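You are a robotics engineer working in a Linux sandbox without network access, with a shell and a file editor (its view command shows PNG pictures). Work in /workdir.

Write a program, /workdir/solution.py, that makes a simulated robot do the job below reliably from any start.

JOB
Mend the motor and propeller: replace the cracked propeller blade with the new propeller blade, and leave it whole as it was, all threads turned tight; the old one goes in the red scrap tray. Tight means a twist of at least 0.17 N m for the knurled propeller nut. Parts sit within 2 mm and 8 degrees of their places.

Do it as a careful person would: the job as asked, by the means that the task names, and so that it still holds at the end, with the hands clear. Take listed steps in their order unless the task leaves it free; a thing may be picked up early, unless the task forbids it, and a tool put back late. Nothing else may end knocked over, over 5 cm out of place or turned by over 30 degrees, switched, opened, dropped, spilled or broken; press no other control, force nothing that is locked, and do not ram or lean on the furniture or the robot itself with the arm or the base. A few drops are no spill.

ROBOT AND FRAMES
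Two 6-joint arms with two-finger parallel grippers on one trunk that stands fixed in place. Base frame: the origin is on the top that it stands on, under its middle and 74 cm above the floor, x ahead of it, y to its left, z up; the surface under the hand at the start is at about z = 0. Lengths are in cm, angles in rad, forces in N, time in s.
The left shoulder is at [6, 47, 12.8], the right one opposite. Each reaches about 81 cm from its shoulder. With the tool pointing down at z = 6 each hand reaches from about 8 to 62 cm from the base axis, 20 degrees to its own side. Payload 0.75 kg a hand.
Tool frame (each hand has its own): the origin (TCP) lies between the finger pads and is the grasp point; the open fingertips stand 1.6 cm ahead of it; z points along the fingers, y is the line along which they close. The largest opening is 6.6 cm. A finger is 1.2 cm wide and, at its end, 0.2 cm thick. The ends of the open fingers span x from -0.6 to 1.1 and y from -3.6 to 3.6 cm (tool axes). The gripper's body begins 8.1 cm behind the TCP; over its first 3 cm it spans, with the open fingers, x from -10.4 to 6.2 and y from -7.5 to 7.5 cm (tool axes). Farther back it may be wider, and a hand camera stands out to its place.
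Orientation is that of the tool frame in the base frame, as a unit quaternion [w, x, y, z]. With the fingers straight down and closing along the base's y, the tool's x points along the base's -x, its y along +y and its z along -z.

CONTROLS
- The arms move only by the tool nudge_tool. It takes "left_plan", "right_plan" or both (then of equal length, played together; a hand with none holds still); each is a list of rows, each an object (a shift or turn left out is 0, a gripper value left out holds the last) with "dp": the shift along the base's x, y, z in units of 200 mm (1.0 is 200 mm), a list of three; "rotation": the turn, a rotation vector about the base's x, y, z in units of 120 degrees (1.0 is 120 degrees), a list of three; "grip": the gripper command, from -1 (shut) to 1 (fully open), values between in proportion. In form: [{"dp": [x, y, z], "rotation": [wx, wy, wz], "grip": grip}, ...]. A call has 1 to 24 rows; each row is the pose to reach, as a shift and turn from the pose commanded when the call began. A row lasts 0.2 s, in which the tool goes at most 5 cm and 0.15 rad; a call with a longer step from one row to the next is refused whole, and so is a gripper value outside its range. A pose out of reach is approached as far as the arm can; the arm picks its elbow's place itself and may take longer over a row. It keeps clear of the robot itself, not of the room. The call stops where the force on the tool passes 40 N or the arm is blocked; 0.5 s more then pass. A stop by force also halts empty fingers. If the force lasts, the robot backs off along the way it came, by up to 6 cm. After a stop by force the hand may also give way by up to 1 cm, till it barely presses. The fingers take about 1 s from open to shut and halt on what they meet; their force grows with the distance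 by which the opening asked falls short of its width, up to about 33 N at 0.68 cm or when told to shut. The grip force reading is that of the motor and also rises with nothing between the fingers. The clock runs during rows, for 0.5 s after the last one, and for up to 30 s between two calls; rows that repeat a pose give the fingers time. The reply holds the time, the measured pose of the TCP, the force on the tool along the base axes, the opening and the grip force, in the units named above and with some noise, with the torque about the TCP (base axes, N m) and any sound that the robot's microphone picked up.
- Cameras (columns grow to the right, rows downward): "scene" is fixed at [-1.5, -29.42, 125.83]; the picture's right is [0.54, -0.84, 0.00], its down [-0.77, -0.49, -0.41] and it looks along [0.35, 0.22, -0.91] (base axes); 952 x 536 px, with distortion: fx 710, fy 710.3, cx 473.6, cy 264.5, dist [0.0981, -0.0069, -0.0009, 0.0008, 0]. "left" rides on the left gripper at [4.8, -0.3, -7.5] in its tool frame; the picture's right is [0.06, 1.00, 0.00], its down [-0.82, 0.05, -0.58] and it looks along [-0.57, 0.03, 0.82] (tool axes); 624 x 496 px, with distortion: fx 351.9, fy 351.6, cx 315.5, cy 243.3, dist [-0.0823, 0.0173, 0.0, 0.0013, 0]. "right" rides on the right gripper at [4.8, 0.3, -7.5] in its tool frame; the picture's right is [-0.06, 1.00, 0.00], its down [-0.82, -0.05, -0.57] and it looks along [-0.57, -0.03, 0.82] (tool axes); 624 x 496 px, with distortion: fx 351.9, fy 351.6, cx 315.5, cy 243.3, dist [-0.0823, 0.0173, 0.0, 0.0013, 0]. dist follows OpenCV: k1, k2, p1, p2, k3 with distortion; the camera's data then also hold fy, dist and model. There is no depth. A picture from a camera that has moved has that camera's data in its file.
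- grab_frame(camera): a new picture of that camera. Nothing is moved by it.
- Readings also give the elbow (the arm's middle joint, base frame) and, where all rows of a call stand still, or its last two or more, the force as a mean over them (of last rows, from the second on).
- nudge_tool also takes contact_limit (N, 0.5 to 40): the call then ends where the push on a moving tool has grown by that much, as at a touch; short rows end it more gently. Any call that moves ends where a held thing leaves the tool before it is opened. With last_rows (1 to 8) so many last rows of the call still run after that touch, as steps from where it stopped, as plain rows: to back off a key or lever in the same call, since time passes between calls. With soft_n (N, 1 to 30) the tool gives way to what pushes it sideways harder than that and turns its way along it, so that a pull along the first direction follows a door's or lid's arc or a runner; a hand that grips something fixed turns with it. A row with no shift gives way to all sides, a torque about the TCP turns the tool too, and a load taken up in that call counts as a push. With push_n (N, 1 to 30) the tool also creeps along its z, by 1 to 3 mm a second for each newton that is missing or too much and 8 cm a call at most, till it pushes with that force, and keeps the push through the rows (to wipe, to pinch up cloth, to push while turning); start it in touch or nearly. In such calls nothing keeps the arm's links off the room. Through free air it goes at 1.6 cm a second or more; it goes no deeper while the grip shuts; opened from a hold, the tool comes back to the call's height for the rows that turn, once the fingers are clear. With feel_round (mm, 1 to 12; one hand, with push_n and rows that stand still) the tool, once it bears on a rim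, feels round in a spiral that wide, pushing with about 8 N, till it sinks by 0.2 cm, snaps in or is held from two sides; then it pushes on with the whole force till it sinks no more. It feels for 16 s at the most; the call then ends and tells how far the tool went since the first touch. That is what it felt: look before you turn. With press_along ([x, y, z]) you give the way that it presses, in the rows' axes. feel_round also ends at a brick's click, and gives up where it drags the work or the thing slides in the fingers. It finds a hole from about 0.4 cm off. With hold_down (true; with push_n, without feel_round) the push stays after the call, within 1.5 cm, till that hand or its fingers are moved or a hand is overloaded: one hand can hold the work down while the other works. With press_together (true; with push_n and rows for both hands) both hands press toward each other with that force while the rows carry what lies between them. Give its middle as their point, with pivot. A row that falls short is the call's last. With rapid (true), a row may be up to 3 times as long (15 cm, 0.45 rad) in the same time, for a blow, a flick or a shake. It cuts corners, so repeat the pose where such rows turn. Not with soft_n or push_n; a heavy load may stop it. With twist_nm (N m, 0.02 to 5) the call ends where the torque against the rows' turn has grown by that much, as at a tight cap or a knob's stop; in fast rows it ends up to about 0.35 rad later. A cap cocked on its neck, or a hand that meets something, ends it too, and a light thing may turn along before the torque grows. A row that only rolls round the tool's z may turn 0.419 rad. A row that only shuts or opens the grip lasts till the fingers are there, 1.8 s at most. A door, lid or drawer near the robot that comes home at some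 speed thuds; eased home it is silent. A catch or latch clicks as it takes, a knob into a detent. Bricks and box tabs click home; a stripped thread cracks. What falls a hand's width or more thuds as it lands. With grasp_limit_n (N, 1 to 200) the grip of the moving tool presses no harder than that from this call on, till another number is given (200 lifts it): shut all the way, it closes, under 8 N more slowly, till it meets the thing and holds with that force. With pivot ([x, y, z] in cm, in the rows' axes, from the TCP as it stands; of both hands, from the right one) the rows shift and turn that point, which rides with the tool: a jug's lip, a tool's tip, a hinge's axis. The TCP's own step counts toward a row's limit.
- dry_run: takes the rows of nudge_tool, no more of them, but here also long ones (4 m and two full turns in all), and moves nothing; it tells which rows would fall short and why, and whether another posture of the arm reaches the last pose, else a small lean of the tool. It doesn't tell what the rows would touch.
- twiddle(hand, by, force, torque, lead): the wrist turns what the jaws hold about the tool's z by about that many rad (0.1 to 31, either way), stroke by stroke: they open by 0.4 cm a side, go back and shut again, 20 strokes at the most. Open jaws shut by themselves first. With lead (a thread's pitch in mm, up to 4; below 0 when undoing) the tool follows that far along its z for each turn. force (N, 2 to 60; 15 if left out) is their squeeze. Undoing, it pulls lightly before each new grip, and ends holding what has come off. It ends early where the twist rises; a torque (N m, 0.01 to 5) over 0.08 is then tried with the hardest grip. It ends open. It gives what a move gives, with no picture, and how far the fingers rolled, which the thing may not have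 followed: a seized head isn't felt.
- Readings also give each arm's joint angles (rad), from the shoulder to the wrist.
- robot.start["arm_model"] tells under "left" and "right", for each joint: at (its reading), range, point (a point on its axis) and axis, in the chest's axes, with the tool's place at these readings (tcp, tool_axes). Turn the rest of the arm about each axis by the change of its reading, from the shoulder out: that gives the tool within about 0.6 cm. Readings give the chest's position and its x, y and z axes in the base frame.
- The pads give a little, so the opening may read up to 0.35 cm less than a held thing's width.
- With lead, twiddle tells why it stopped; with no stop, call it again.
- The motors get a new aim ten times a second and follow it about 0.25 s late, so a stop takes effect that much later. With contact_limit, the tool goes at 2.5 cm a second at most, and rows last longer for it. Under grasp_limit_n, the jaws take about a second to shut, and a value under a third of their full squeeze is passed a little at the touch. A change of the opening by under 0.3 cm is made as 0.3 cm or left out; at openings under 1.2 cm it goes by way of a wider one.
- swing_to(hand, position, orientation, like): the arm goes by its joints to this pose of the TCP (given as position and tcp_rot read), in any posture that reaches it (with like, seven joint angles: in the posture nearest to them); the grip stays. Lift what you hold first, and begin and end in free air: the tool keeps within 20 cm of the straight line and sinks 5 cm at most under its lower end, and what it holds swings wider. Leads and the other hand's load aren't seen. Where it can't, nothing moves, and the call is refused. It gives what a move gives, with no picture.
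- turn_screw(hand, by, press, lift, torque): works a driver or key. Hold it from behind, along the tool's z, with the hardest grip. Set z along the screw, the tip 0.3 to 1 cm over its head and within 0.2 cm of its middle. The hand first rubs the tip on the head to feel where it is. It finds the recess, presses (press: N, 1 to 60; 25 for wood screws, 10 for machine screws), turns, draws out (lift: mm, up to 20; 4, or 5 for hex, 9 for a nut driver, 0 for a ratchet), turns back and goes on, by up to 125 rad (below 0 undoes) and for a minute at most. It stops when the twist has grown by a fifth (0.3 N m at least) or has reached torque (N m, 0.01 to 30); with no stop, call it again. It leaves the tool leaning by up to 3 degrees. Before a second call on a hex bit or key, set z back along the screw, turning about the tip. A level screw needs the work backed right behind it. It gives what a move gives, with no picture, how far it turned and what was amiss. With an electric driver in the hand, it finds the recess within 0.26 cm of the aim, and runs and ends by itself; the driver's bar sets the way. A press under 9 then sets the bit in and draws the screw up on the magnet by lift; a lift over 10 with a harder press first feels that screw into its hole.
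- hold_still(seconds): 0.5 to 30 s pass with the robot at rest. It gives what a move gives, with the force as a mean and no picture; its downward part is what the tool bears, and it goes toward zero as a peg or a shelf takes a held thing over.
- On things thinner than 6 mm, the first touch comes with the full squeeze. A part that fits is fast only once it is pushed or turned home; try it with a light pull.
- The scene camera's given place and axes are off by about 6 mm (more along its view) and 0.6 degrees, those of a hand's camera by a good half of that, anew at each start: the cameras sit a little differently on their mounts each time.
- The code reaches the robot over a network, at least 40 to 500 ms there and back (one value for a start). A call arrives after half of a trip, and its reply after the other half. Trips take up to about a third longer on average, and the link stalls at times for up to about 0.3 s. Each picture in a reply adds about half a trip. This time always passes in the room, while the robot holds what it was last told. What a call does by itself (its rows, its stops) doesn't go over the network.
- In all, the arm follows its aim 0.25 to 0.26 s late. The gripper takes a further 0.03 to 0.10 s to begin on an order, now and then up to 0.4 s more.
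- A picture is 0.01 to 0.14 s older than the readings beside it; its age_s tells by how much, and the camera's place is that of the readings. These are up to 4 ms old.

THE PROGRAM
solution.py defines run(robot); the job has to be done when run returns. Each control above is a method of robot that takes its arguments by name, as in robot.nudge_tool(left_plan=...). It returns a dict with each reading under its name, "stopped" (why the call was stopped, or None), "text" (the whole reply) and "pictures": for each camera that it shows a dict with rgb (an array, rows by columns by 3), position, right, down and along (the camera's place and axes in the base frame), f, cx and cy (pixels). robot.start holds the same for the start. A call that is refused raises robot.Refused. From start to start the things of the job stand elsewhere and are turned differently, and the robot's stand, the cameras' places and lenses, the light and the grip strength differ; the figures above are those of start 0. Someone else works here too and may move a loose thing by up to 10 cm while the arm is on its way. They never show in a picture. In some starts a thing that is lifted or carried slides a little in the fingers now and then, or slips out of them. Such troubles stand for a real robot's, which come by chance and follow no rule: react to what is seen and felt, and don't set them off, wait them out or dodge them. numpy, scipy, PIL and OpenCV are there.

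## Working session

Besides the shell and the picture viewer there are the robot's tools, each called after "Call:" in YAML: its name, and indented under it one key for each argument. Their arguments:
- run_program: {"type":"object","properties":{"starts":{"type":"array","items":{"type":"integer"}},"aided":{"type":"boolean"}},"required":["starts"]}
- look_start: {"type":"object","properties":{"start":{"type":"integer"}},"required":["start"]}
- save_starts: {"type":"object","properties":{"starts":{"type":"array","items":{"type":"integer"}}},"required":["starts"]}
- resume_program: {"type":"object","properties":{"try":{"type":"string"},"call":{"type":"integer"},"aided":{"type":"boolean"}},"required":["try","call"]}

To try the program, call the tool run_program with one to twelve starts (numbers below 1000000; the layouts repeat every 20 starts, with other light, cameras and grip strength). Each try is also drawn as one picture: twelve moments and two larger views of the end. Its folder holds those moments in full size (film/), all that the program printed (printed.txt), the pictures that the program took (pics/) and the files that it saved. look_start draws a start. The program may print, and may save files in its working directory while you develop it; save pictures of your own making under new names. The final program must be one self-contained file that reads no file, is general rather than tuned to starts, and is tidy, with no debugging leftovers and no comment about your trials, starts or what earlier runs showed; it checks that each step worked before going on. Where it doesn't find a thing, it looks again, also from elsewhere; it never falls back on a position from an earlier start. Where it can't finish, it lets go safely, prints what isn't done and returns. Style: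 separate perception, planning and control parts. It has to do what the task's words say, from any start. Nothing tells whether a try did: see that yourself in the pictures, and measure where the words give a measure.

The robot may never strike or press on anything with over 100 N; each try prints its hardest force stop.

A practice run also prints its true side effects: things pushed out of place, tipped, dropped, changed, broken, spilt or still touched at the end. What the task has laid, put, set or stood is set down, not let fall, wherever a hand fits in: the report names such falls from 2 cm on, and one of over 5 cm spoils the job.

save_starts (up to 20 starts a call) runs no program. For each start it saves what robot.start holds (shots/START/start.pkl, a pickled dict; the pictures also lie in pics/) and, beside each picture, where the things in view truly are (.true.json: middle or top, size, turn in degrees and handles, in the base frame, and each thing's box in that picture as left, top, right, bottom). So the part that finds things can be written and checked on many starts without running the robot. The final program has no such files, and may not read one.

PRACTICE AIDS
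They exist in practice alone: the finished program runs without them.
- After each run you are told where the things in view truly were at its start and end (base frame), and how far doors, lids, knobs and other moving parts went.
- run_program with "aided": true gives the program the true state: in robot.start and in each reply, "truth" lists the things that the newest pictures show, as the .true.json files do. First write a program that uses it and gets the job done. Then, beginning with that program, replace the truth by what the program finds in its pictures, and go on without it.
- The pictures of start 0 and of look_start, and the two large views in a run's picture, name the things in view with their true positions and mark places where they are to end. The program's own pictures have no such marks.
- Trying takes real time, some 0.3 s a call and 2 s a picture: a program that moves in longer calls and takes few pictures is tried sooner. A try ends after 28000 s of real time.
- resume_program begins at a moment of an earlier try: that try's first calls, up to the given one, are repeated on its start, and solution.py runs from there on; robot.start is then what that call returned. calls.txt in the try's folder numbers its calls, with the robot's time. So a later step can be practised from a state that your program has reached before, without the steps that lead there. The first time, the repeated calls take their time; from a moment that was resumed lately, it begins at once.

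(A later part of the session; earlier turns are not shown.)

```bash
cd /workdir && cat src/e_job.py
```

```text
# ---------------------------------------------------------------------------
# The job
# ---------------------------------------------------------------------------
class Job(Bench):
    """The steps of the repair; each can be begun again after a mishap."""
    WORK_YAW = 60 * DEG                 # the right hand's yaw at the middle of its wrist's range
    FITTING_GRASP = (0.6, 0.42, 103 * DEG)

    def __init__(self, robot):
        super().__init__(robot)
        self.shaft = SHAFT_TOP * UP     # the middle of the shaft's end
        self.hub = None                 # the hub's pose, once it lies bare
        self.first_slot = None          # the cracked blade's bearing at the beginning
        self.nut_turn = THREAD_TURN     # how far the nut is screwed on
        self.nut_higher = 0.0           # how much higher it was last seen than that makes it
        self.pressing = None            # the force with which the left hand bears down, while it is at the motor

    def steps(self):
        return [('find the motor', self.get_bearings),
                ('find the scrap tray', self.find_tray),
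                ('bring the new blade within reach of the right hand', self.bring_blade),
                ('turn the cracked blade away from the left hand', self.present_blade),
                ('hold the bell', self.hold_bell),
                ('take off the spinner', lambda: self.take_off(SPINNER)),
                ('take off the nut', self.unscrew),
                ('take off the washer', lambda: self.take_off(WASHER)),
                ('take off the back plate', lambda: self.take_off(BACK_PLATE)),
                ('take off the hub plate', lambda: self.take_off(HUB_PLATE)),
                ('hold the hub down', self.hold_hub),
                ('scrap the cracked blade', self.scrap_blade),
                ('let go of the hub', self.let_go),
                ('fit the new blade', self.fit_blade),
                ('put on the hub plate', lambda: self.put_on(HUB_PLATE)),
                ('put on the back plate', lambda: self.put_on(BACK_PLATE)),
                ('put on the washer', lambda: self.put_on(WASHER)),
                ('hold the bell again', self.hold_bell),
                ('screw the nut tight', self.screw_on),
                ('let go of the bell', self.let_go),
                ('turn the propeller back', self.turn_back),
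                ('put on the spinner', self.press_spinner),
                ('take the hands away', lambda: self.withdraw(self.right))]

    def attempt(self, step, tries=4):
        for _ in range(tries):
            try:
                return step()
            except Mishap as mishap:
                print(f'Trying again: {mishap}.')
                self.attempt(self.recover, tries - 1)
        raise Unfinished('it keeps going wrong')

    def recover(self):
        """Frees the hands after a mishap, and looks for what one of them has lost."""
        if self.pressing is not None:
            self.press(self.pressing)
        for hand in (self.left, self.right):
            if hand.carries:
                self.put_aside(hand)
            elif hand.thing:
                thing, place = hand.thing, hand.carried.carry([hand.thing.middle, 0, 0])
                hand.grip(thing.opening)
                hand.rise(4, width=OPEN)
                if not (self.layout.gap and isinstance(thing, Blade) and thing.is_at(hand.look(), self.on_pin(0))):
                    self.retrieve(hand, thing, place)

    def retrieve(self, hand, thing, place):
        """Looks for a lost thing; a blade that does not lie free is lifted by its outer end and laid down anew."""
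        self.search(hand, thing, place)
        if thing in (OLD_BLADE, NEW_BLADE) and not self.layout.lies_free(hand, thing):
            self.layout.places.pop(thing, None)
            if not self.search(hand, BLADE_END, place, views=6):
                return self.search(hand, thing, place)
            try:
                self.pick(hand, BLADE_END, [(0, 1.0, dip * DEG) for dip in (100, 110, 90, 120, 80)])
            finally:
                if hand.thing:
                    hand.thing, hand.held = thing, hand.held @ BLADE_END.ROOT
            hand.move(hand.pose.shifted(5 * heading(hand.carried.yaw)), step=1.0)
            self.put_aside(hand)

    def put_aside(self, hand):
        if hand.thing is OLD_BLADE:
            return self.lay_in_tray()
        if hand is self.right and hand.thing is NEW_BLADE:
            return self.set_down(hand, self.layout.store(hand, self.FITTING_GRASP))
        turned = self.facing(hand.thing)[0] - bearing(-hand.pose.R[:, 0]) if isinstance(hand.thing, Disc) else 0
        return self.set_down(hand, self.layout.parking(hand, hand.carried.yaw + turned))

    def give_up(self):
        """Sets down what the hands hold and takes them away."""
        for hand in (self.right, self.left):
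            try:
                if hand is self.left and self.pressing is not None:
                    self.let_go()
                elif hand.thing:
                    self.put_aside(hand)
                else:
                    hand.grip(min(hand.width + 1.5, OPEN))
                self.withdraw(hand)
            except (Unfinished, Mishap, hand.robot.Refused) as trouble:
                print(f'The {hand.side} hand stays where it is: {trouble}.')

    # -- getting ready --------------------------------------------------------
    def find_tray(self):
        if self.see(self.right, TRAY, level([5, -10, 0]), 22) is None:
            self.withdraw(self.left)
            self.find(self.right, TRAY, np.array([8.0, -12, 0]))

    def bring_blade(self):
        """The new blade goes from the left hand to the right one, which lays it ready on its own side."""
        left, right, dips = self.left, self.right, (92, 84, 100, 76, 108, 68, 116, 60, 124)
        if NEW_BLADE not in self.layout.places:
            self.withdraw(right)
            self.find(left, NEW_BLADE, np.array([4.0, 18, 0]))
        for _ in range(3):
            self.withdraw(left)
            try:
                self.pick(right, NEW_BLADE, [(0.33, 0.52, dip * DEG) for dip in dips[:3]])
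                return self.put_aside(right)
            except NoRoom:
                self.withdraw(right)
            self.pick(left, NEW_BLADE, [(0.33, 0.52, dip * DEG) for dip in dips])
            self.set_down(left, self.layout.hand_over(left, (0.33, 0.52, dips[0] * DEG)))
        raise Unfinished('the right hand cannot get to the new blade')

    def look_down(self, find, outline):
        """What `find` makes of the whole propeller from above."""
        for yaw in self.WORK_YAW + np.array([0, -15, 15, -120]) * DEG:
            self.travel(self.right, pinching(20.5 * UP - 3 * heading(yaw), tool_facing(yaw)), width=OPEN)
            found = find(self.right.look(outline, (25, 12, 6, 3, 3)))
            if found is not None:
                return found
        raise Unfinished('the blades cannot be made out')

    def present_blade(self):
        wanted = bearing(-self.left.shoulder)
        self.first_slot = self.layout.slot = self.look_down(find_cracked, fresh_rig_outline)
        self.turn_rotor(wanted, 10 * DEG, fresh_rig_outline)

    def turn_back(self):
        self.turn_rotor(self.first_slot, 4 * DEG, rig_outline)

    def turn_rotor(self, slot, tolerance, outline):
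        """Turns the whole propeller by the rim of its back plate till the blade in question has this bearing."""
        hand = self.right
        for _ in range(4):
            angle = wrapped(slot - self.layout.slot)
            if abs(angle) < tolerance:
                return
            over = lambda z: Pose(at_height(self.shaft, z + PINCH[2]), tool_facing(self.WORK_YAW - angle / 2))
            self.travel(hand, over(self.layout.motor_top + 1.5), width=OPEN)
            hand.look()
            hand.settle(over(BACK_PLATE.seat + 0.1))
            hand.grip(0)
            if holds(hand, BACK_PLATE):
                hand.roll(-angle, step=0.2)
                self.layout.slot += angle
            hand.grip(OPEN)
            hand.rise(7)
            blades = self.look_down(find_blades, outline)
            self.layout.slot = wrapped(min(blades, key=lambda blade: abs(wrapped(blade - self.layout.slot))))
        if abs(wrapped(slot - self.layout.slot)) > 3 * tolerance:
            raise Unfinished('the propeller does not turn')

    # -- the left hand's holds ------------------------------------------------
    def by_bell(self, out, z, dip):
        """A pose of the left hand that points at the motor through the nearest gap between the blades."""
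        straight = bearing(self.left.shoulder)
        gaps = wrapped(self.layout.slot + np.array([60, 180, 300]) * DEG - straight)
        side = straight + np.clip(min(gaps, key=abs), -12 * DEG, 12 * DEG)
        return Pose(out * heading(side) + z * UP, tool_facing(side - np.pi, dip * DEG))

    def by_shaft(self, out, z):
        """A pose of the left hand, nearly level, with the lower corners of its fingertips at this place."""
        place, R = self.by_bell(out, z, 15)
        return Pose(place - R @ CORNER, R)

    def press(self, force):
        self.pressing = force
        self.left.bear_down(force)

    def hold_bell(self):
        hand = self.left
        if self.pressing is not None:
            self.let_go()
        self.withdraw(self.right)
        hand.swing(self.by_bell(10, 20, 80))
        hand.look(reaches=(25, 12, 6, 3, 3))
        hand.swing(self.by_bell(8, 16, 55), width=5.8)
        hand.look(bell_outline, (20, 12, 6, 3, 3))
        hand.swing(self.by_bell(7.5, 8.3, 14))
        self.pressing = 0
        for _ in range(3):
            hand.look(bell_outline)
            hand.settle(self.by_bell(4.2, 6.35, 12), across=0.2, upright=0.2)
            hand.look(bell_outline)
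            hand.settle(self.by_bell(1.15, 6.3, 12), across=0.1, upright=0.15)
            hand.grip(0)
            if abs(hand.width - BELL_WIDTH) < 0.25:
                return self.press(17)
            hand.grip(5.8)
            hand.move(self.by_bell(5.8, 6.55, 12), step=1.5)
        raise Unfinished('the left hand gets no hold on the bell')

    def hold_hub(self):
        """The left hand goes from the bell to the shaft, and grips it right above the hub and the sound blades' roots."""
        hand = self.left
        hand.bear_down(0)
        hand.grip(5.8)
        hand.move(self.by_bell(5.8, 6.35, 12), step=1.5)
        hand.grip(2.0)
        hand.settle(self.by_shaft(4.2, 10.9), across=0.3, upright=0.3)
        hand.look(bell_outline)
        hand.settle(self.by_shaft(1.5, 10.9), across=0.2, upright=0.2)
        hand.look(bell_outline)
        hand.settle(self.by_shaft(-0.25, 10.8), across=0.12, upright=0.2)
        hand.grip(1.3)
        hand.settle(self.by_shaft(-0.25, 10.15), across=0.15, upright=0.15, step=0.3, tries=3)
        hand.bear_down(8)
        hand.grip(0)
        if abs(hand.width - SHAFT_WIDTH) > 0.25:
            raise Unfinished('the left hand gets no hold on the shaft')
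        self.press(12)

    def let_go(self):
        """The left hand leaves the motor the way it came."""
        hand = self.left
        self.withdraw(self.right)
        hand.bear_down(0)
        hand.grip(min(hand.width + 1.5, OPEN))
        self.pressing = None
        if hand.pose.p[2] > HUB_TOP:
            hand.rise(0.8, step=0.3)
        z = hand.pose.p[2]
        for out in (4, 8, 12):
            hand.move(self.by_bell(out, z + 0.1 * out, 14), step=1.5, learn=False)
        hand.swing(self.by_bell(12, 17, 55))
        hand.swing(self.by_bell(14, 20, 80))
        self.withdraw(hand)

    # -- taking apart ---------------------------------------------------------
    def facing(self, part):
        """The hand's yaw and dip for a part: upright for those that are turned or pressed."""
        return (self.WORK_YAW, 90 * DEG) if isinstance(part, Knob) else (self.layout.slot, 100 * DEG)

    def find_on_motor(self, part, foot):
        """Looks from above for a part on the shaft, with its foot at about this height; returns its pose or None."""
        hand, (yaw, dip) = self.right, self.facing(part)
        expected = level(at_height(self.shaft, foot))
        for turned in (0, 25 * DEG):
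            above = level(at_height(self.shaft, self.layout.motor_top + 1.2))
            self.travel(hand, part.grasp(above, yaw + turned, dip), width=part.opening)
            picture = hand.look()
            if part.is_at(picture, expected):
                pose = locate(picture, part.outline, expected, 0.2)
                return level(fit_pose(picture, part.outline, pose, (0.15, 0.15, 0.1, 0.5, 0.5, 0.01))[0].p)
        return None

    def expect_on_motor(self, part, foot):
        pose = self.find_on_motor(part, foot)
        if pose is None:
            raise Unfinished(f'the {part.name} is not to be seen on the motor')
        return pose

    def take_off(self, part):
        if part in self.layout.places:
            return
        hand, pose = self.right, self.expect_on_motor(part, part.seat)
        hand.settle(part.grasp(pose, *self.facing(part)))
        self.clasp(part)
        self.park(part, hand.pose.inverse() @ pose)

    def clasp(self, part):
        """Shuts the right hand on a part on the shaft."""
        hand = self.right
        hand.grip(0)
        if not holds(hand, part):
            hand.grip(part.opening)
            hand.rise(part.height + 2.0)
            raise Mishap(f'the fingers have missed the {part.name}')

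    def park(self, part, held):
        """Draws a clasped part off the shaft and sets it on the board."""
        hand = self.right
        hand.thing, hand.held = part, held
        hand.move(hand.pose.shifted((SHAFT_TOP + 1.5 - hand.carried.p[2]) * UP), step=0.6)
        self.layout.motor_top = SHAFT_TOP + 0.1
        self.put_aside(hand)

    @property
    def nut_foot(self):
        return NUT.seat + THREAD_LEAD * np.clip(THREAD_TURN - self.nut_turn, 0, THREAD_TURN)

    def find_nut(self, yaw):
        """Finds the nut on the shaft and turns the open hand over it to this yaw."""
        hand, nut = self.right, self.expect_on_motor(NUT, self.nut_foot)
        self.shaft, self.nut_higher = at_height(nut.p, SHAFT_TOP), nut.p[2] - self.nut_foot
        hand.settle(NUT.grasp(level(at_height(self.shaft, 14.2)), self.WORK_YAW), across=0.2, upright=0.3)
        hand.roll(self.WORK_YAW - yaw)

    def clasp_nut(self, yaw, **options):
        nut = level(at_height(self.shaft, self.nut_foot + self.nut_higher))
        self.right.settle(NUT.grasp(nut, yaw, **options), across=0.12, upright=0.18)
        self.clasp(NUT)

    def park_nut(self):
        self.park(NUT, NUT.grasp(level(np.zeros(3)), 0).inverse())

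    def unscrew(self):
        if NUT in self.layout.places:
            return
        hand, start = self.right, self.WORK_YAW - STROKE / 2
        self.find_nut(start)
        for _ in range(14):
            self.clasp_nut(start)
            hand.roll(-STROKE)
            self.nut_turn -= STROKE
            if self.nut_turn < 3 and self.comes_away(hand):
                return self.park_nut()
            hand.grip(3.8)
            hand.roll(STROKE)
        raise Unfinished('the nut does not come off')

    @staticmethod
    def comes_away(hand):
        """Pulls lightly at what the hand holds; gives way again if that is fast."""
        aim, height = hand.aim, hand.pose.p[2]
        for pull in (0.9, 1.3, 1.7, 2.1):
            hand.play([aim.shifted(pull * UP)] * 2)
            if hand.force[2] < -11:
                break
            if hand.pose.p[2] - height > 0.9:
                return True
        hand.play([aim])
        return False

    # -- changing the blade ---------------------------------------------------
    def find_hub(self, picture):
        guess = self.hub or level(at_height(self.shaft, HUB_TOP), self.layout.slot)
        hub = fit_pose(picture, hub_outline, locate(picture, hub_outline, guess, 0.3, 10 * DEG), (0.2, 0.2, 0.03, 0.1, 0.1, 5))[0]
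        self.hub, self.layout.slot = level(at_height(hub.p, HUB_TOP), hub.yaw), hub.yaw

    def on_pin(self, up, out=0.0):
        """The pose of a blade over the pin of the slot."""
        return self.hub @ level([PIN + out, 0, up])

    def scrap_blade(self):
        hand, places = self.right, self.layout.places
        scrapped = lambda: self.layout.in_tray(places[OLD_BLADE].carry(OLD_BLADE.body))
        if OLD_BLADE not in places:
            self.draw_blade()
        elif not scrapped():
            self.pick(hand, OLD_BLADE, [(0.33, 0.52, dip * DEG) for dip in (100, 90, 110, 80, 70, 120)])
        if hand.thing:
            self.lay_in_tray()
        if self.see(hand, OLD_BLADE, places[OLD_BLADE], 3) is None:
            self.retrieve(hand, OLD_BLADE, places[OLD_BLADE].p)
        if OLD_BLADE in places and not scrapped():
            raise Mishap('the cracked blade does not lie in the tray')

    def lay_in_tray(self):
        hand = self.right
        for _ in range(4):
            tool = self.layout.scrapping(hand)
            self.travel(hand, tool.shifted(7 * UP))
            if TRAY.is_at(self.look_past(hand), self.layout.places[TRAY]):
                return self.set_down(hand, tool)
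            self.find(hand, TRAY, self.layout.places[TRAY].p)
        raise Unfinished('the scrap tray is not where it seemed to be')

    def draw_blade(self):
        """Lifts the cracked blade off its pin by its neck; the hand leans with the twist, or the foil would roll over."""
        hand = self.right

        def at_neck(back):
            R = tool_facing(0, 100 * DEG)
            return self.hub @ Pose(np.array([2.25, 0, -0.36]), Blade.TWIST) @ Pose((back - 0.85) * UP - R @ CORNER, R)
        self.hub = level(at_height(self.shaft, HUB_TOP), self.layout.slot)
        self.travel(hand, at_neck(5.3), width=2.6)
        self.find_hub(hand.look())
        hand.settle(at_neck(2.4), across=0.2, upright=0.3)
        self.find_hub(hand.look())
        hand.settle(at_neck(0), across=0.09, upright=0.15)
        hand.grip(0)
        if not 0.9 < hand.width < 1.7:
            hand.grip(2.6)
            hand.move(at_neck(3))
            raise Mishap('the fingers have missed the cracked blade')
        drooping = self.on_pin(0.05) @ Pose(np.zeros(3), turn([0, 4 * DEG, 0]))
        hand.thing, hand.held, self.layout.gap = OLD_BLADE, hand.pose.inverse() @ drooping, True
        for up in (0.05, 0.5, 1.2):
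            hand.settle(self.on_pin(up) @ hand.held.inverse(), step=0.3, tries=3)
            hand.look()
        hand.move(hand.pose.shifted(4.5 * UP))
        hand.held = hand.held @ Pose(np.zeros(3), Blade.TWIST)

    def fetch_blade(self):
        """The right hand lifts the new blade, which is laid ready again if it has been moved to an awkward place."""
        try:
            self.pick(self.right, NEW_BLADE, [self.FITTING_GRASP])
        except NoRoom:
            self.bring_blade()
            self.pick(self.right, NEW_BLADE, [self.FITTING_GRASP])

    def fit_blade(self):
        hand = self.right
        if NEW_BLADE in self.layout.places:
            self.fetch_blade()
            self.lay_on_pin()
        self.layout.gap = False
        over_pin = lambda up: pinching(self.on_pin(up).p, tool_facing(self.hub.yaw, 102 * DEG))
        self.travel(hand, over_pin(2.5))
        hand.grip(0)
        hand.settle(over_pin(1.1), across=0.12, upright=0.2)
        hand.ease(over_pin(-0.05).p, 0.12, 5)
        seated = hand.pinch[2] < HUB_TOP + 0.45
        hand.rise(4)
        hand.grip(NEW_BLADE.opening)
        if not (seated and NEW_BLADE.is_at(hand.look(), self.on_pin(0))):
            raise Unfinished('the new blade does not sit in its slot')

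    def lay_on_pin(self):
        hand = self.right
        aim = lambda *place: self.on_pin(*place) @ hand.held.inverse()
        self.travel(hand, aim(4.5, 2.5))
        self.find_hub(hand.look())
        for out in PROBES:
            hand.settle(aim(1.6, 1.3), across=0.2, upright=0.3)
            picture = hand.look()
            self.find_hub(picture)
            blade = locate(picture, Blade.root_outline, hand.carried, 0.3)
            hand.held = hand.pose.inverse() @ fit_pose(picture, NEW_BLADE.outline, blade, (0.2, 0.2, 0.05, 1, 3, 2))[0]
            hand.settle(aim(1.4, out), across=0.12, upright=0.2)
            if hand.ease(aim(0.52, out).p, 0.08) or hand.carried.p[2] < HUB_TOP + 0.62:
                hand.grip(1.6)
                return hand.rise(1.5)
            hand.move(aim(1.6, out), step=0.4, learn=False)
        raise Mishap('the new blade does not go onto its pin')

    # -- building up ----------------------------------------------------------
    def fetch(self, part):
        yaw, dip = self.facing(part)
        self.pick(self.right, part, [(yaw + turned, dip) for turned in sorted(np.arange(-180, 180, 15) * DEG, key=abs)])

    def upright(self, foot, yaw, ahead=0.0):
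        """The right hand's pose, facing this way, that holds its part upright over the shaft with its foot at this height."""
        tool = self.right.held.inverse()
        return level(at_height(self.shaft + ahead * heading(yaw), foot), yaw - bearing(-tool.R[:, 0])) @ tool

    def check_held(self, picture):
        """Corrects the pose of the part in the right hand from a picture."""
        hand, outline = self.right, self.right.thing.outline
        pose = fit_pose(picture, outline, locate(picture, outline, hand.carried, 0.3), (0.2, 0.2, 0.05, 1, 1, 0.01))[0]
        hand.held = hand.pose.inverse() @ pose

    def find_shaft(self, picture):
        shaft = locate(picture, shaft_outline, level(self.shaft), 0.35)
        shaft, agreeing = fit_pose(picture, shaft_outline, shaft, (0.2, 0.2, 0.01, 0.1, 0.1, 0.01))
        if agreeing[0] > 0.5:
            self.shaft = at_height(shaft.p, SHAFT_TOP)

    def thread(self, part, yaw):
        """Fetches a part and brings its bore onto the shaft's end."""
        hand, aside = self.right, part.radius + 0.7
        self.fetch(part)
        self.travel(hand, self.upright(SHAFT_TOP + 1.7, yaw, aside))
        for ahead in PROBES:
            hand.settle(self.upright(SHAFT_TOP + 0.8, yaw, aside), across=0.25, upright=0.3)
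            picture = hand.look()
            self.find_shaft(picture)
            self.check_held(picture)
            hand.settle(self.upright(SHAFT_TOP + 0.7, yaw, ahead), across=0.12, upright=0.2)
            hand.ease(self.upright(SHAFT_TOP - 0.5, yaw, ahead).p, 0.08)
            if hand.carried.p[2] < SHAFT_TOP - (0.1 if part is NUT else 0.3):
                return
            hand.move(self.upright(SHAFT_TOP + 0.9, yaw, ahead), step=0.4, learn=False)
        raise Mishap(f'the {part.name} does not go onto the shaft')

    def put_on(self, part):
        hand = self.right
        if part in self.layout.places:
            self.thread(part, self.layout.slot)
            for _ in range(3):
                hand.ease(hand.pose.p + (part.seat - 0.4 - hand.carried.p[2]) * UP, 0.2)
                if hand.carried.p[2] < part.seat + 0.7:
                    break
            hand.grip(part.opening)
            hand.rise(SHAFT_TOP + 1.5 - hand.pinch[2])
        if self.expect_on_motor(part, part.seat).p[2] > part.seat + 0.3:
            raise Unfinished(f'the {part.name} does not go down onto its seat')

    def screw_on(self):
        hand, start = self.right, self.WORK_YAW + STROKE / 2
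        if NUT in self.layout.places:
            self.thread(NUT, start)
            self.nut_turn = 0.0
            self.run_on()
        self.find_nut(start)
        for _ in range(14):
            self.clasp_nut(start)
            if not self.run_on():
                break
            hand.roll(-STROKE)
        self.tighten()
        if self.nut_turn < THREAD_TURN - 8:
            self.unscrew()
            raise Mishap('the nut has bound short of its seat')

    def run_on(self):
        """Turns the held nut on by a stroke and lets go of it; returns False if it has begun to bind."""
        hand, first = self.right, self.right.q[5]
        free = hand.roll(STROKE, twist_nm=0.1)
        if free and self.nut_turn < 3 and self.comes_away(hand):
            self.park_nut()
            raise Mishap('the nut has not caught the thread')
        self.nut_turn += hand.q[5] - first
        hand.grip(3.8)
        if not free:
            self.press(self.pressing)
        return free

    def tighten(self):
        """Gives the nut its last turn in small steps, with the middle of the pads on it."""
        hand = self.right
        self.find_nut(self.WORK_YAW)
        self.clasp_nut(self.WORK_YAW, inset=PINCH[0])
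        for _ in range(12):
            hand.roll(0.1)
            self.nut_turn += 0.1
            tight = hand.moment[2] > TIGHT
            if tight or hand.width < NUT.width - 0.12:
                break
        hand.grip(3.8)
        hand.rise(3)
        if not tight:
            raise Mishap('the nut is not tight yet')

    def press_spinner(self):
        hand = self.right
        if SPINNER in self.layout.places:
            self.fetch(SPINNER)
        else:
            pose = self.expect_on_motor(SPINNER, SPINNER.seat)
            hand.settle(SPINNER.grasp(pose, self.WORK_YAW))
            self.clasp(SPINNER)
            hand.thing, hand.held = SPINNER, hand.pose.inverse() @ pose
        yaw = self.WORK_YAW + wrapped(self.layout.slot - self.hub.yaw)
        aim = lambda foot, ahead=0.0: self.upright(foot, yaw, ahead)
        for ahead in PROBES:
            self.travel(hand, aim(SHAFT_TOP + 2))
            self.check_held(hand.look())
            hand.settle(aim(SPINNER.seat + 1.3, ahead), across=0.12, upright=0.2)
            hand.ease(aim(SPINNER.seat - 0.5, ahead).p, 0.1)
            if hand.carried.p[2] < SPINNER.seat + 0.45:
                if not hand.heard:
                    hand.ease(aim(SPINNER.seat - 0.5, ahead).p, 0.4, 32)
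                if hand.heard:
                    break
            hand.bear_down(0)
        else:
            raise Unfinished('the spinner does not snap on')
        self.layout.motor_top = SPINNER.seat + SPINNER.height
        hand.bear_down(0)
        hand.grip(OPEN)
        hand.rise(6.5)
        self.expect_on_motor(SPINNER, SPINNER.seat)
```

```bash
cd /workdir && cat src/b4_plan.py; tail -30 runs/062_start100/log.txt
```

```text
# ---------------------------------------------------------------------------
# Planning
# ---------------------------------------------------------------------------
def hand_body(width):
    """Points, in the tool frame, on the outside of a hand with this opening."""
    fingers = [[x, side * (width / 2 + out), z] for side in (1, -1)
               for z, thickness, ends in ((1.6, 0.3, (-0.2, 0.9)), (0.0, 0.9, (-0.7, 1.2)), (-2.5, 2.0, (-1.6, 1.6)),
                                          (-6.0, 4.2, (-2.0, 2.0)))
               for x in ends for out in (0, thickness)]
    palm = [[x, y, -8.1] for x in np.linspace(-11, 6.2, 8) for y in np.linspace(-7.5, 7.5, 7) if abs(y) < 4 or abs(x) < 4.5]
    camera = [[x, y, -6.3] for x in (3.0, 5.0, 7.0) for y in (-2.2, 0, 2.2)]
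    return np.array(fingers + palm + camera)


def best_of(options, merit, fit):
    """The option of the highest merit among those that are fit."""
    for option in sorted(options, key=merit, reverse=True):
        if fit(option):
            return option
    raise NoRoom('there is no room for the hand')


class Layout:
    """What stands where, and the places and ways that follow from it."""

    def __init__(self):
        self.slot = np.pi           # bearing of the blade that is to be replaced
        self.gap = False            # whether its slot is empty
        self.motor_top = SPINNER.seat + SPINNER.height
        self.places = {}            # poses of the things that lie on the board

    @property
    def blades(self):
        """The bearings of the blades on the hub."""
        return self.slot + np.array([120, 240] if self.gap else [0, 120, 240]) * DEG

    def note(self, thing, pose):
        self.places[thing] = level(pose.p, pose.yaw if len(thing.yaws) > 1 else 0.0)

    def in_tray(self, points):
        return TRAY in self.places and np.all(
            np.abs(self.places[TRAY].inverse().carry(points)[..., :2]) < [TRAY.LENGTH / 2, TRAY.WIDTH / 2])

    def floor_under(self, thing, pose):
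        """The height of what the thing lies on: tray, board or table."""
        place = pose.carry([thing.middle, 0, 0])
        if thing is not TRAY and self.in_tray(place):
            return BOARD_TOP + TRAY.FLOOR
        return BOARD_TOP * float(BOARD[0] < place[0] < BOARD[1] and abs(place[1]) < BOARD[2])

    def obstacles(self, hand, ignore=None):
        """Points on the upper outlines of all that may be in this hand's way."""
        blades = [level(PIN * heading(angle) + 9.9 * UP, angle).carry(NEW_BLADE.body) for angle in self.blades]
        rig = [along(oblong(10, 12, 3.2), 1.0)[0], circle(2.5, self.motor_top - 1.5, 12), [self.motor_top * UP]]
        robot = [hand.rig.inverse().carry(circle(5, 9, 16)), hand.other.pose.carry(hand_body(hand.other.width))]
        things = [pose.carry(thing.body) for thing, pose in self.places.items() if thing is not ignore]
        return np.vstack(rig + blades + robot + things)

    def room(self, points, obstacles, above=0.8):
        """The least level distance from the points to an obstacle that they do not clear by `above`."""
        gaps = np.linalg.norm(points[:, None, :2] - obstacles[:, :2], axis=2)
        return np.where(points[:, None, 2] < obstacles[:, 2] + above, gaps, 99).min()

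    def route(self, hand, goal):
        """The lowest pair of poses, over the hand and over the goal, between which the hand can swing."""
        obstacles, body = self.obstacles(hand), np.vstack([hand_body(hand.width), hand.load])
        for height in np.arange(5, self.motor_top + 5):
            ends = [hand.within_reach(pose.shifted(max(height - pose.carry(PINCH)[2], 0) * UP)) for pose in (hand.pose, goal)]
            first, last = map(hand.posture_for, ends)
            way = (hand.pose_at(first + share * (last - first)) for share in np.linspace(0.05, 0.95, 19))
            if all(self.room(pose.carry(body), obstacles, 1.3) > 2.5 for pose in way):
                break
        return ends

    def lies_free(self, hand, thing):
        """Whether a thing is known to lie in the tray, or clear of all that it could be leaning on."""
        body = self.places[thing].carry(thing.body) if thing in self.places else None
        return body is not None and (self.in_tray(body) or self.room(body - 2 * UP, self.obstacles(hand, thing)) > 1.2)

    def grasp_for(self, hand, thing, options):
        """The first of these sets of arguments for thing.grasp that leaves the hand room."""
        obstacles, body, pose = self.obstacles(hand, thing), hand_body(thing.opening), self.places[thing]
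        room = lambda option: self.room(thing.grasp(pose, *option).carry(body), obstacles)
        return best_of(options, lambda option: min(room(option), 1.2) - 0.02 * options.index(option),
                       lambda option: room(option) > 0.4 and hand.reaches(thing.grasp(pose, *option)))

    def parking(self, hand, yaw):
        """The tool's pose that sets the carried thing on a free spot on the hand's side of the motor, far ones first."""
        obstacles, body, side = self.obstacles(hand), hand_body(hand.thing.opening), np.sign(hand.shoulder[1])
        edge = hand.thing.width / 2 + 1.5
        tools = [level([x, side * y, BOARD_TOP + hand.thing.origin], yaw) @ hand.held.inverse()
                 for x in np.arange(BOARD[0] + edge, 10) for y in np.arange(BOARD[2] - edge, 9, -1)]

        def merit(tool):
            fingers = self.room(tool.carry(body), obstacles)
            beside = self.room(tool.carry(hand.load) - 3 * UP, obstacles)
            return min(fingers, beside - 0.5, 2.0) - 0.01 * np.linalg.norm(tool.p[:2] - [BOARD[0], side * BOARD[2]])
        on_board = lambda x, y, _: BOARD[0] + 1.2 < x and abs(y) < BOARD[2] - 1.2
        return best_of(tools, merit, lambda tool: all(on_board(*point) for point in tool.carry(hand.load)) and hand.reaches(tool))

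    def scrapping(self, hand):
        """The tool's pose at which the carried blade lies in the tray."""
        obstacles, body = self.obstacles(hand), np.vstack([hand_body(OLD_BLADE.opening), hand.load])
        tools = [self.places[TRAY] @ level(np.zeros(3), end)
                 @ level([shift - 4.8, side, TRAY.FLOOR + OLD_BLADE.origin], slant) @ hand.held.inverse()
                 for end in (0, np.pi) for shift in (-0.6, 0, 0.6) for side in (-1, 0, 1) for slant in (-0.1, 0, 0.1)]

        def merit(tool):
            leaning = hand.within_reach(tool)
            lean = np.linalg.norm(turn_of(leaning.R @ tool.R.T))
            return min(self.room(leaning.carry(body), obstacles), 1.3) - 3 * lean - 0.01 * np.linalg.norm(tool.p - hand.shoulder)
        return hand.within_reach(best_of(tools, merit, lambda tool: hand.reaches(hand.within_reach(tool))))

    def laying(self, hand, poses, taker, grasp):
        """The tool's pose that lays the carried blade at one of these poses, from where `taker` can lift it by this grasp."""
        obstacles, body = self.obstacles(hand), hand_body(NEW_BLADE.opening)
        tools = lambda pose: (pose @ hand.held.inverse(), NEW_BLADE.grasp(pose, *grasp))

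        def merit(index):
            points = np.vstack([tool.carry(body) for tool in tools(poses[index])] + [poses[index].carry(NEW_BLADE.body)])
            return min(self.room(points, obstacles), 2.2) - 0.001 * index
        best = best_of(range(len(poses)), merit,
                       lambda index: all(arm.reaches(tool, 0.07) for arm, tool in zip((hand, taker), tools(poses[index]))))
        return tools(poses[best])[0]

    def hand_over(self, hand, grasp):
        """Lays the blade on the board's near left, where both hands reach it."""
        poses = [level([BOARD[0] + x, y, BOARD_TOP + NEW_BLADE.origin], yaw * DEG)
                 for y in np.arange(7, 15) for x in np.arange(2.5, 7) for yaw in (45, 60)]
        return self.laying(hand, poses, hand.other, grasp)

    def store(self, hand, grasp):
        """Lays the blade on the table before the board's right half, well away from the propeller."""
        poses = [level([BOARD[0] - x, -y, NEW_BLADE.origin], -90 * DEG) for x in (4, 5) for y in np.arange(13, 26)]
        return self.laying(hand, poses, hand, grasp)

    def stations(self, hand, guess):
        """Poses from which the hand's camera sees the board and the table by it, those that show `guess` first."""
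        views = [(np.array([x, y, 0]), yaw) for yaw in (0, np.pi / 2, -np.pi / 2, np.pi)
                 for x in np.arange(-22, 21, 6) for y in np.arange(-30, 31, 7.5)]
        obstacles, body, used = self.obstacles(hand), np.vstack([hand_body(hand.width), hand.load]), []
        for place, yaw in sorted(views, key=lambda view: np.linalg.norm(view[0][:2] - guess[:2])):
            pose = pinching(place - 4 * heading(yaw) + (self.motor_top + 3) * UP, tool_facing(yaw))
            if (all(np.linalg.norm(place - other) > 8 for other in used) and hand.reaches(pose)
                    and self.room(pose.carry(body), obstacles, 1.5) > 3):
                used.append(place)
                yield place, pose


   311 hub [-0.07  0.04  9.8 ] -58.4
   313 hub [-0.01  0.03  9.8 ] -58.5
   321 grip r 1.41
   332 UNSETTLED [0.14 0.12 0.28] [2.7 2.7 1.1]
drop 4.5 2.5 0 343 False
   T  | d blade [ 6.  -7.5  1.5] y-86 t5
   345 see cracked blade 20 (array([ 5.73, -2.77,  2.07]), -87)
   347 see end of the blade 20 (array([  6.17, -11.3 ,   2.07]), -86)
FAILED 347 NoRoom('there is no room for the hand') run:2010|retrieve:1389|pick:1268|grasp_for:795|best_of:731
```

```bash
cd /workdir && cat src/b3_things.py
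```

```text
# ---------------------------------------------------------------------------
# Perception: the things
# ---------------------------------------------------------------------------
def ring(inner, outer):
    return np.vstack([circle(radius, 0, 36)[:-1] for radius in np.linspace(inner, outer, 4)])


class Disc:
    """A turned part; its origin is the middle of its foot.

    seat is the foot's height on the motor, profile its (radius, height) pairs, bite the fingertips' height on it.
    """
    origin = 0.0
    middle = 0.0
    least = 0.45
    yaws = [0.0]
    leeway = (0.3, 0.3, 0.03, 0.2, 0.2, 0.01)

    def __init__(self, name, colour, seat, profile, bore, bite, width):
        self.name, self.colour, self.seat, self.profile = name, colour, seat, profile
        self.bore, self.bite, self.width = bore, bite, width
        self.radius, self.height = profile[0][0], profile[-1][1]
        self.narrowest, self.opening = 0.88 * width - 0.03, min(width + 2.0, OPEN)
        self.face = min(self.height, 2.0)
        self.marks = [(ring(bore + 0.12, self.radius - 0.15), colour), (ring(self.radius + 0.4, self.radius + 1.0), is_floor)]
        if bore:
            self.marks.append((ring(0, bore - 0.2), lambda tone: 1 - 0.7 * colour(tone)))
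        self.body = np.vstack([circle(self.radius, self.height, 12), [[0, 0, self.height]]])

    def outline(self, eye):
        spacing = 0.08 * self.radius
        edges = [silhouette(self.profile, eye, spacing)]
        if self.bore:
            edges.append(along(circle(self.bore, self.height), 0.1))
        return [(*edge, any_edge) for edge in edges]

    def is_at(self, picture, pose):
        return picture.share(pose.carry(ring(self.bore + 0.15, self.radius - 0.15) + self.face * UP), self.colour) > 0.5

    def grasp(self, pose, yaw, dip):
        return pinching(pose.p + self.bite * UP, tool_facing(yaw, dip))


class Knob(Disc):
    """A part that is held close to the tool's axis, so that a roll of the wrist turns it in place."""

    def grasp(self, pose, yaw, dip=90 * DEG, inset=0.1):
        """The axis runs along the pads' edge; inset is how far from it, toward their middle, the part is held."""
        return Pose(pose.p + (self.bite + PINCH[2]) * UP + inset * heading(yaw), tool_facing(yaw, dip))


class Blade:
    """A propeller blade; its origin is the upper end of the hole in its root, x points to the tip."""
    SHAPE = ((1.2, 0.55), (2.3, 0.73), (4.5, 1.09), (6.9, 1.0), (8.4, 0.9), (9.15, 0.78), (10.15, 0.3))
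    TWIST = turn([22 * DEG, 0, 0])      # of the foil at its neck
    origin = 0.87
    middle = 3.5
    height = 1.0
    narrowest, width = 0.88, 1.03
    face = 0.5
    least = 0.4
    yaws = np.arange(0, 360, 4) * DEG
    leeway = (0.3, 0.3, 0.03, 0.2, 0.5, 3)
    opening = 2.8

    def __init__(self, name):
        self.name = name
        side = np.array([[x, -y, -0.36] for x, y in self.SHAPE])
        self.shape = np.vstack([side, side[::-1] * [1, -1, 1]])
        self.body = along(np.vstack([[-0.6, -0.55, 0], self.shape * [1, 1, 0], [-0.6, 0.55, 0]]), 1.0)[0]
        strip = lambda start, end, *sides: np.array([[x, y, 0] for x in np.linspace(start, end, 24) for y in sides])
        self.marks = [(strip(-0.3, 8.7, -0.3, 0.3), is_black), (strip(9.3, 9.9, -0.2, 0.2), is_yellow),
                      (np.vstack([strip(0, 10, -1.8, 1.8), strip(-1.5, -1.0, 0), strip(10.7, 11.2, 0)]), is_floor)]

    @staticmethod
    def root_outline(eye):
        return [(*along(oblong(1.75, 1.1, 0, 0.275), 0.1, 0.15), any_edge),
                (*along(oblong(0.42, 0.42, 0), 0.05, 0.1), any_edge)]

    def outline(self, eye):
        tip = self.shape[self.shape[:, 0] >= self.SHAPE[-3][0]]
        points, directions = along(self.shape, 0.25)
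        foil = (points[:, 0] > 2) & (points[:, 0] < tip[0, 0] - 0.2)
        return self.root_outline(eye) + [(points[foil], directions[foil], darker_edge),
                                         (*along(np.vstack([tip, tip[:1]]), 0.15, 0.1), edge_of(is_yellow))]

    def is_at(self, picture, pose):
        return picture.share(pose.carry(self.marks[1][0] - 0.6 * UP), is_yellow) > 0.25

    @staticmethod
    def grasp(pose, out, below, dip):
        return pinching(pose.p + out * heading(pose.yaw) - below * UP, tool_facing(pose.yaw, dip))


class BladeEnd(Blade):
    """The outer end of a blade, which rests on the floor even where the root has come to lie on something."""
    ROOT = level([-8.55, 0, 0])         # where the blade's own origin is if it lies flat
    middle = 0.0
    height = 2.0
    narrowest, width = EMPTY, 1.8       # the foil may roll onto its edge
    least = 0.5
    opening = 3.8

    def __init__(self):
        super().__init__('end of the blade')
        self.body = self.ROOT.carry(self.body)
        self.marks = [(self.ROOT.carry(points[points[:, 0] > 6.8]), colour) for points, colour in self.marks]

    def outline(self, eye):
        return [(self.ROOT.carry(points[points[:, 0] > 6.8]), directions[points[:, 0] > 6.8], test)
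                for points, directions, test in super().outline(eye)[-2:]]


class Tray:
    """The scrap tray; its origin is the middle of its foot, x runs along it."""
    name = 'scrap tray'
    LENGTH, WIDTH, FLOOR = 14.5, 8.5, 0.4
    origin = 0.0
    middle = 0.0
    face = 2.2
    least = 0.55
    yaws = np.arange(0, 180, 4) * DEG
    leeway = (0.5, 0.5, 0.03, 0.2, 0.2, 4)

    def __init__(self):
        rim = lambda extra: along(oblong(self.LENGTH + 2 * extra, self.WIDTH + 2 * extra, self.face), 0.5)[0]
        self.body = rim(0)
        self.marks = [(np.vstack([rim(-0.5), rim(-1.2)]), is_red), (rim(0.9), lambda tone: 1 - is_red(tone))]

    def outline(self, eye):
        points, directions = along(oblong(self.LENGTH, self.WIDTH, self.face), 0.3, 1.0)
        far = ((eye - points) * np.cross(directions, UP)).sum(1) < 0.5
        return [(points[far], directions[far], edge_of(is_red))]

    def is_at(self, picture, pose):
        return all(picture.share(pose.carry(points), colour) > 0.7 for points, colour in self.marks)


SPINNER = Knob('spinner', is_orange, 10.85, ((2.47, 0), (2.47, 0.8), (2.4, 1.6), (2.22, 2.4), (1.95, 3.1), (1.63, 3.7),
                                             (1.26, 4.2), (0.88, 4.6), (0.55, 4.85), (0.05, 5.0)), 0, 0.5, 4.9)
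NUT = Knob('nut', is_steel, 12.0, ((1.23, 0), (1.23, 1.1)), 0.455, 0.15, 2.35)
WASHER = Disc('washer', is_brass, 11.4, ((0.88, 0), (0.88, 0.6)), 0.45, 0.1, 1.6)
BACK_PLATE = Disc('back plate', is_white, 10.5, ((2.5, 0), (2.5, 0.4), (2.1, 0.9)), 0.42, 0.0, 4.88)
HUB_PLATE = Disc('hub plate', is_blue, 9.8, ((2.2, 0), (2.2, 0.7)), 0.44, 0.2, 4.28)
OLD_BLADE, NEW_BLADE, BLADE_END, TRAY = Blade('cracked blade'), Blade('new blade'), BladeEnd(), Tray()


def spot(picture, thing, middle, half, foot):
    """The pose within ±half of `middle` where the picture's colours match the thing best, and how well (0 to 1)."""
    size = max(np.linalg.norm(points[:, :2], axis=1).max() for points, _ in thing.marks)
    cell = np.clip(size / 14, 0.1, 0.25)
    reach = int(size / cell) + 1
    points, tone, shown = picture.plan_view(at_height(middle, foot + thing.face), half + reach * cell, cell)
    shown = (shown & (points[..., 0] < BOARD[1] + 2.5)).astype(np.float32)
    layers = [(colour(tone) * shown).astype(np.float32) for _, colour in thing.marks]
    best = 0, None
    for yaw in thing.yaws:
        score = 1
        for (marks, _), layer in zip(thing.marks, layers):
            columns, rows = np.round((marks @ yawed(yaw).T)[:, :2] / cell).astype(int).T + reach
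            kernel = np.zeros((2 * reach + 1,) * 2, np.float32)
            np.add.at(kernel, (rows, columns), 1 / len(marks))
            mean = lambda values: cv2.filter2D(values, -1, kernel)[reach:-reach, reach:-reach]
            seen = mean(shown)
            score = score * mean(layer) / np.maximum(seen, 0.6) * (0.9 + 0.1 * seen)
        if score.max() > best[0]:
            place = points[reach:-reach, reach:-reach].reshape(-1, 3)[score.argmax()]
            best = score.max(), level(at_height(place, foot + thing.origin), yaw)
    return best


def locate(picture, outline, pose, span, yaw_span=0.0):
    """The level shift and turn of `pose`, within ±span and ±yaw_span, at which the picture shows the outline best."""
    edges = outline(pose.inverse().carry(picture.camera.p))
    pixel = np.linalg.norm(picture.camera.p - pose.p) / picture.focal[0]
    size = max(np.abs(points[:, :2]).max() for points, _, _ in edges)
    grid = lambda span, step: np.linspace(-span, span, 2 * int(np.ceil(span / step)) + 1)
    shifts = np.stack(np.meshgrid(grid(span, 1.5 * pixel), grid(span, 1.5 * pixel), [0.0]), -1).reshape(-1, 3)
    best = -1, pose
    for yaw in grid(yaw_span, 2 * pixel / size):
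        R, score = yawed(yaw) @ pose.R, 0
        for points, directions, test in edges:
            points = pose.p + points @ R.T
            normals = unit(picture.project(points + 1e-3 * directions @ R.T) - picture.project(points))[:, ::-1] * [-1, 1]
            pixels = picture.project(points + shifts[:, None])
            inner, outer = (picture.tone(picture.colours(pixels + k * normals)) for k in (-1.5, 1.5))
            liking = test(inner, outer) * (1 + ramp(np.linalg.norm(inner - outer, axis=0), 0, 1))
            score = score + (liking * picture.shows(pixels)).sum(1) / np.sqrt(len(points))
        if score.max() > best[0]:
            best = score.max(), Pose(pose.p + shifts[score.argmax()], R)
    return best[1]


def fit_pose(picture, outline, pose, leeway, reaches=(4, 3, 2)):
    """A thing's pose from its outline, starting from `pose`; leeway is in cm and degrees, in the thing's axes."""
    leeway = np.array(leeway) * np.repeat([1, DEG], 3)
    moved = lambda x: pose @ Pose(leeway[:3] * x[:3], turn(leeway[3:] * x[3:]))
    x, _, agreeing = fit_outline(picture, outline, lambda x: moved(x).inverse() @ picture.camera, 6, reaches)
    return moved(x), agreeing


def find_lying(picture, thing, guess, half, floor_under):
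    """The pose of a lying thing within ±half of `guess`, or None; floor_under(thing, pose) is the height it lies at."""
    floor = floor_under(thing, guess)
    score, pose = spot(picture, thing, guess.p, half, floor)
    if pose is not None and floor_under(thing, pose) != floor:
        score, pose = spot(picture, thing, pose.p, 3, floor_under(thing, pose))
    if score < thing.least:
        return None
    pose = locate(picture, thing.outline, pose, 0.4, 3 * DEG * (len(thing.yaws) > 1))
    pose = fit_pose(picture, thing.outline, pose, thing.leeway)[0]
    return level(pose.p, pose.yaw)


def hub_outline(eye):
    """Rim, slot walls and pins; the origin lies on the axis at the hub's top, x runs along a slot."""
    rim = circle(2.15, -0.03, 180)
    edges = [along(rim[10:51], 0.15), along(rim[130:171], 0.15)]
    edges += [along([[0.37, 0.64, 0], [2.1, 0.64, 0]], 0.1, 0.15), along([[2.1, -0.64, 0], [0.37, -0.64, 0]], 0.1, 0.15)]
    pins = [along(circle(0.135, 0) + PIN * heading(k * 120 * DEG), 0.04) for k in range(3)]
    return [(*edge, any_edge) for edge in edges] + [(*edge, lighter_edge) for edge in pins]


def shaft_outline(eye):
    """The shaft's flat end; the origin is its middle."""
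    return [(*along(circle(0.305, 0), 0.05), any_edge)]
```

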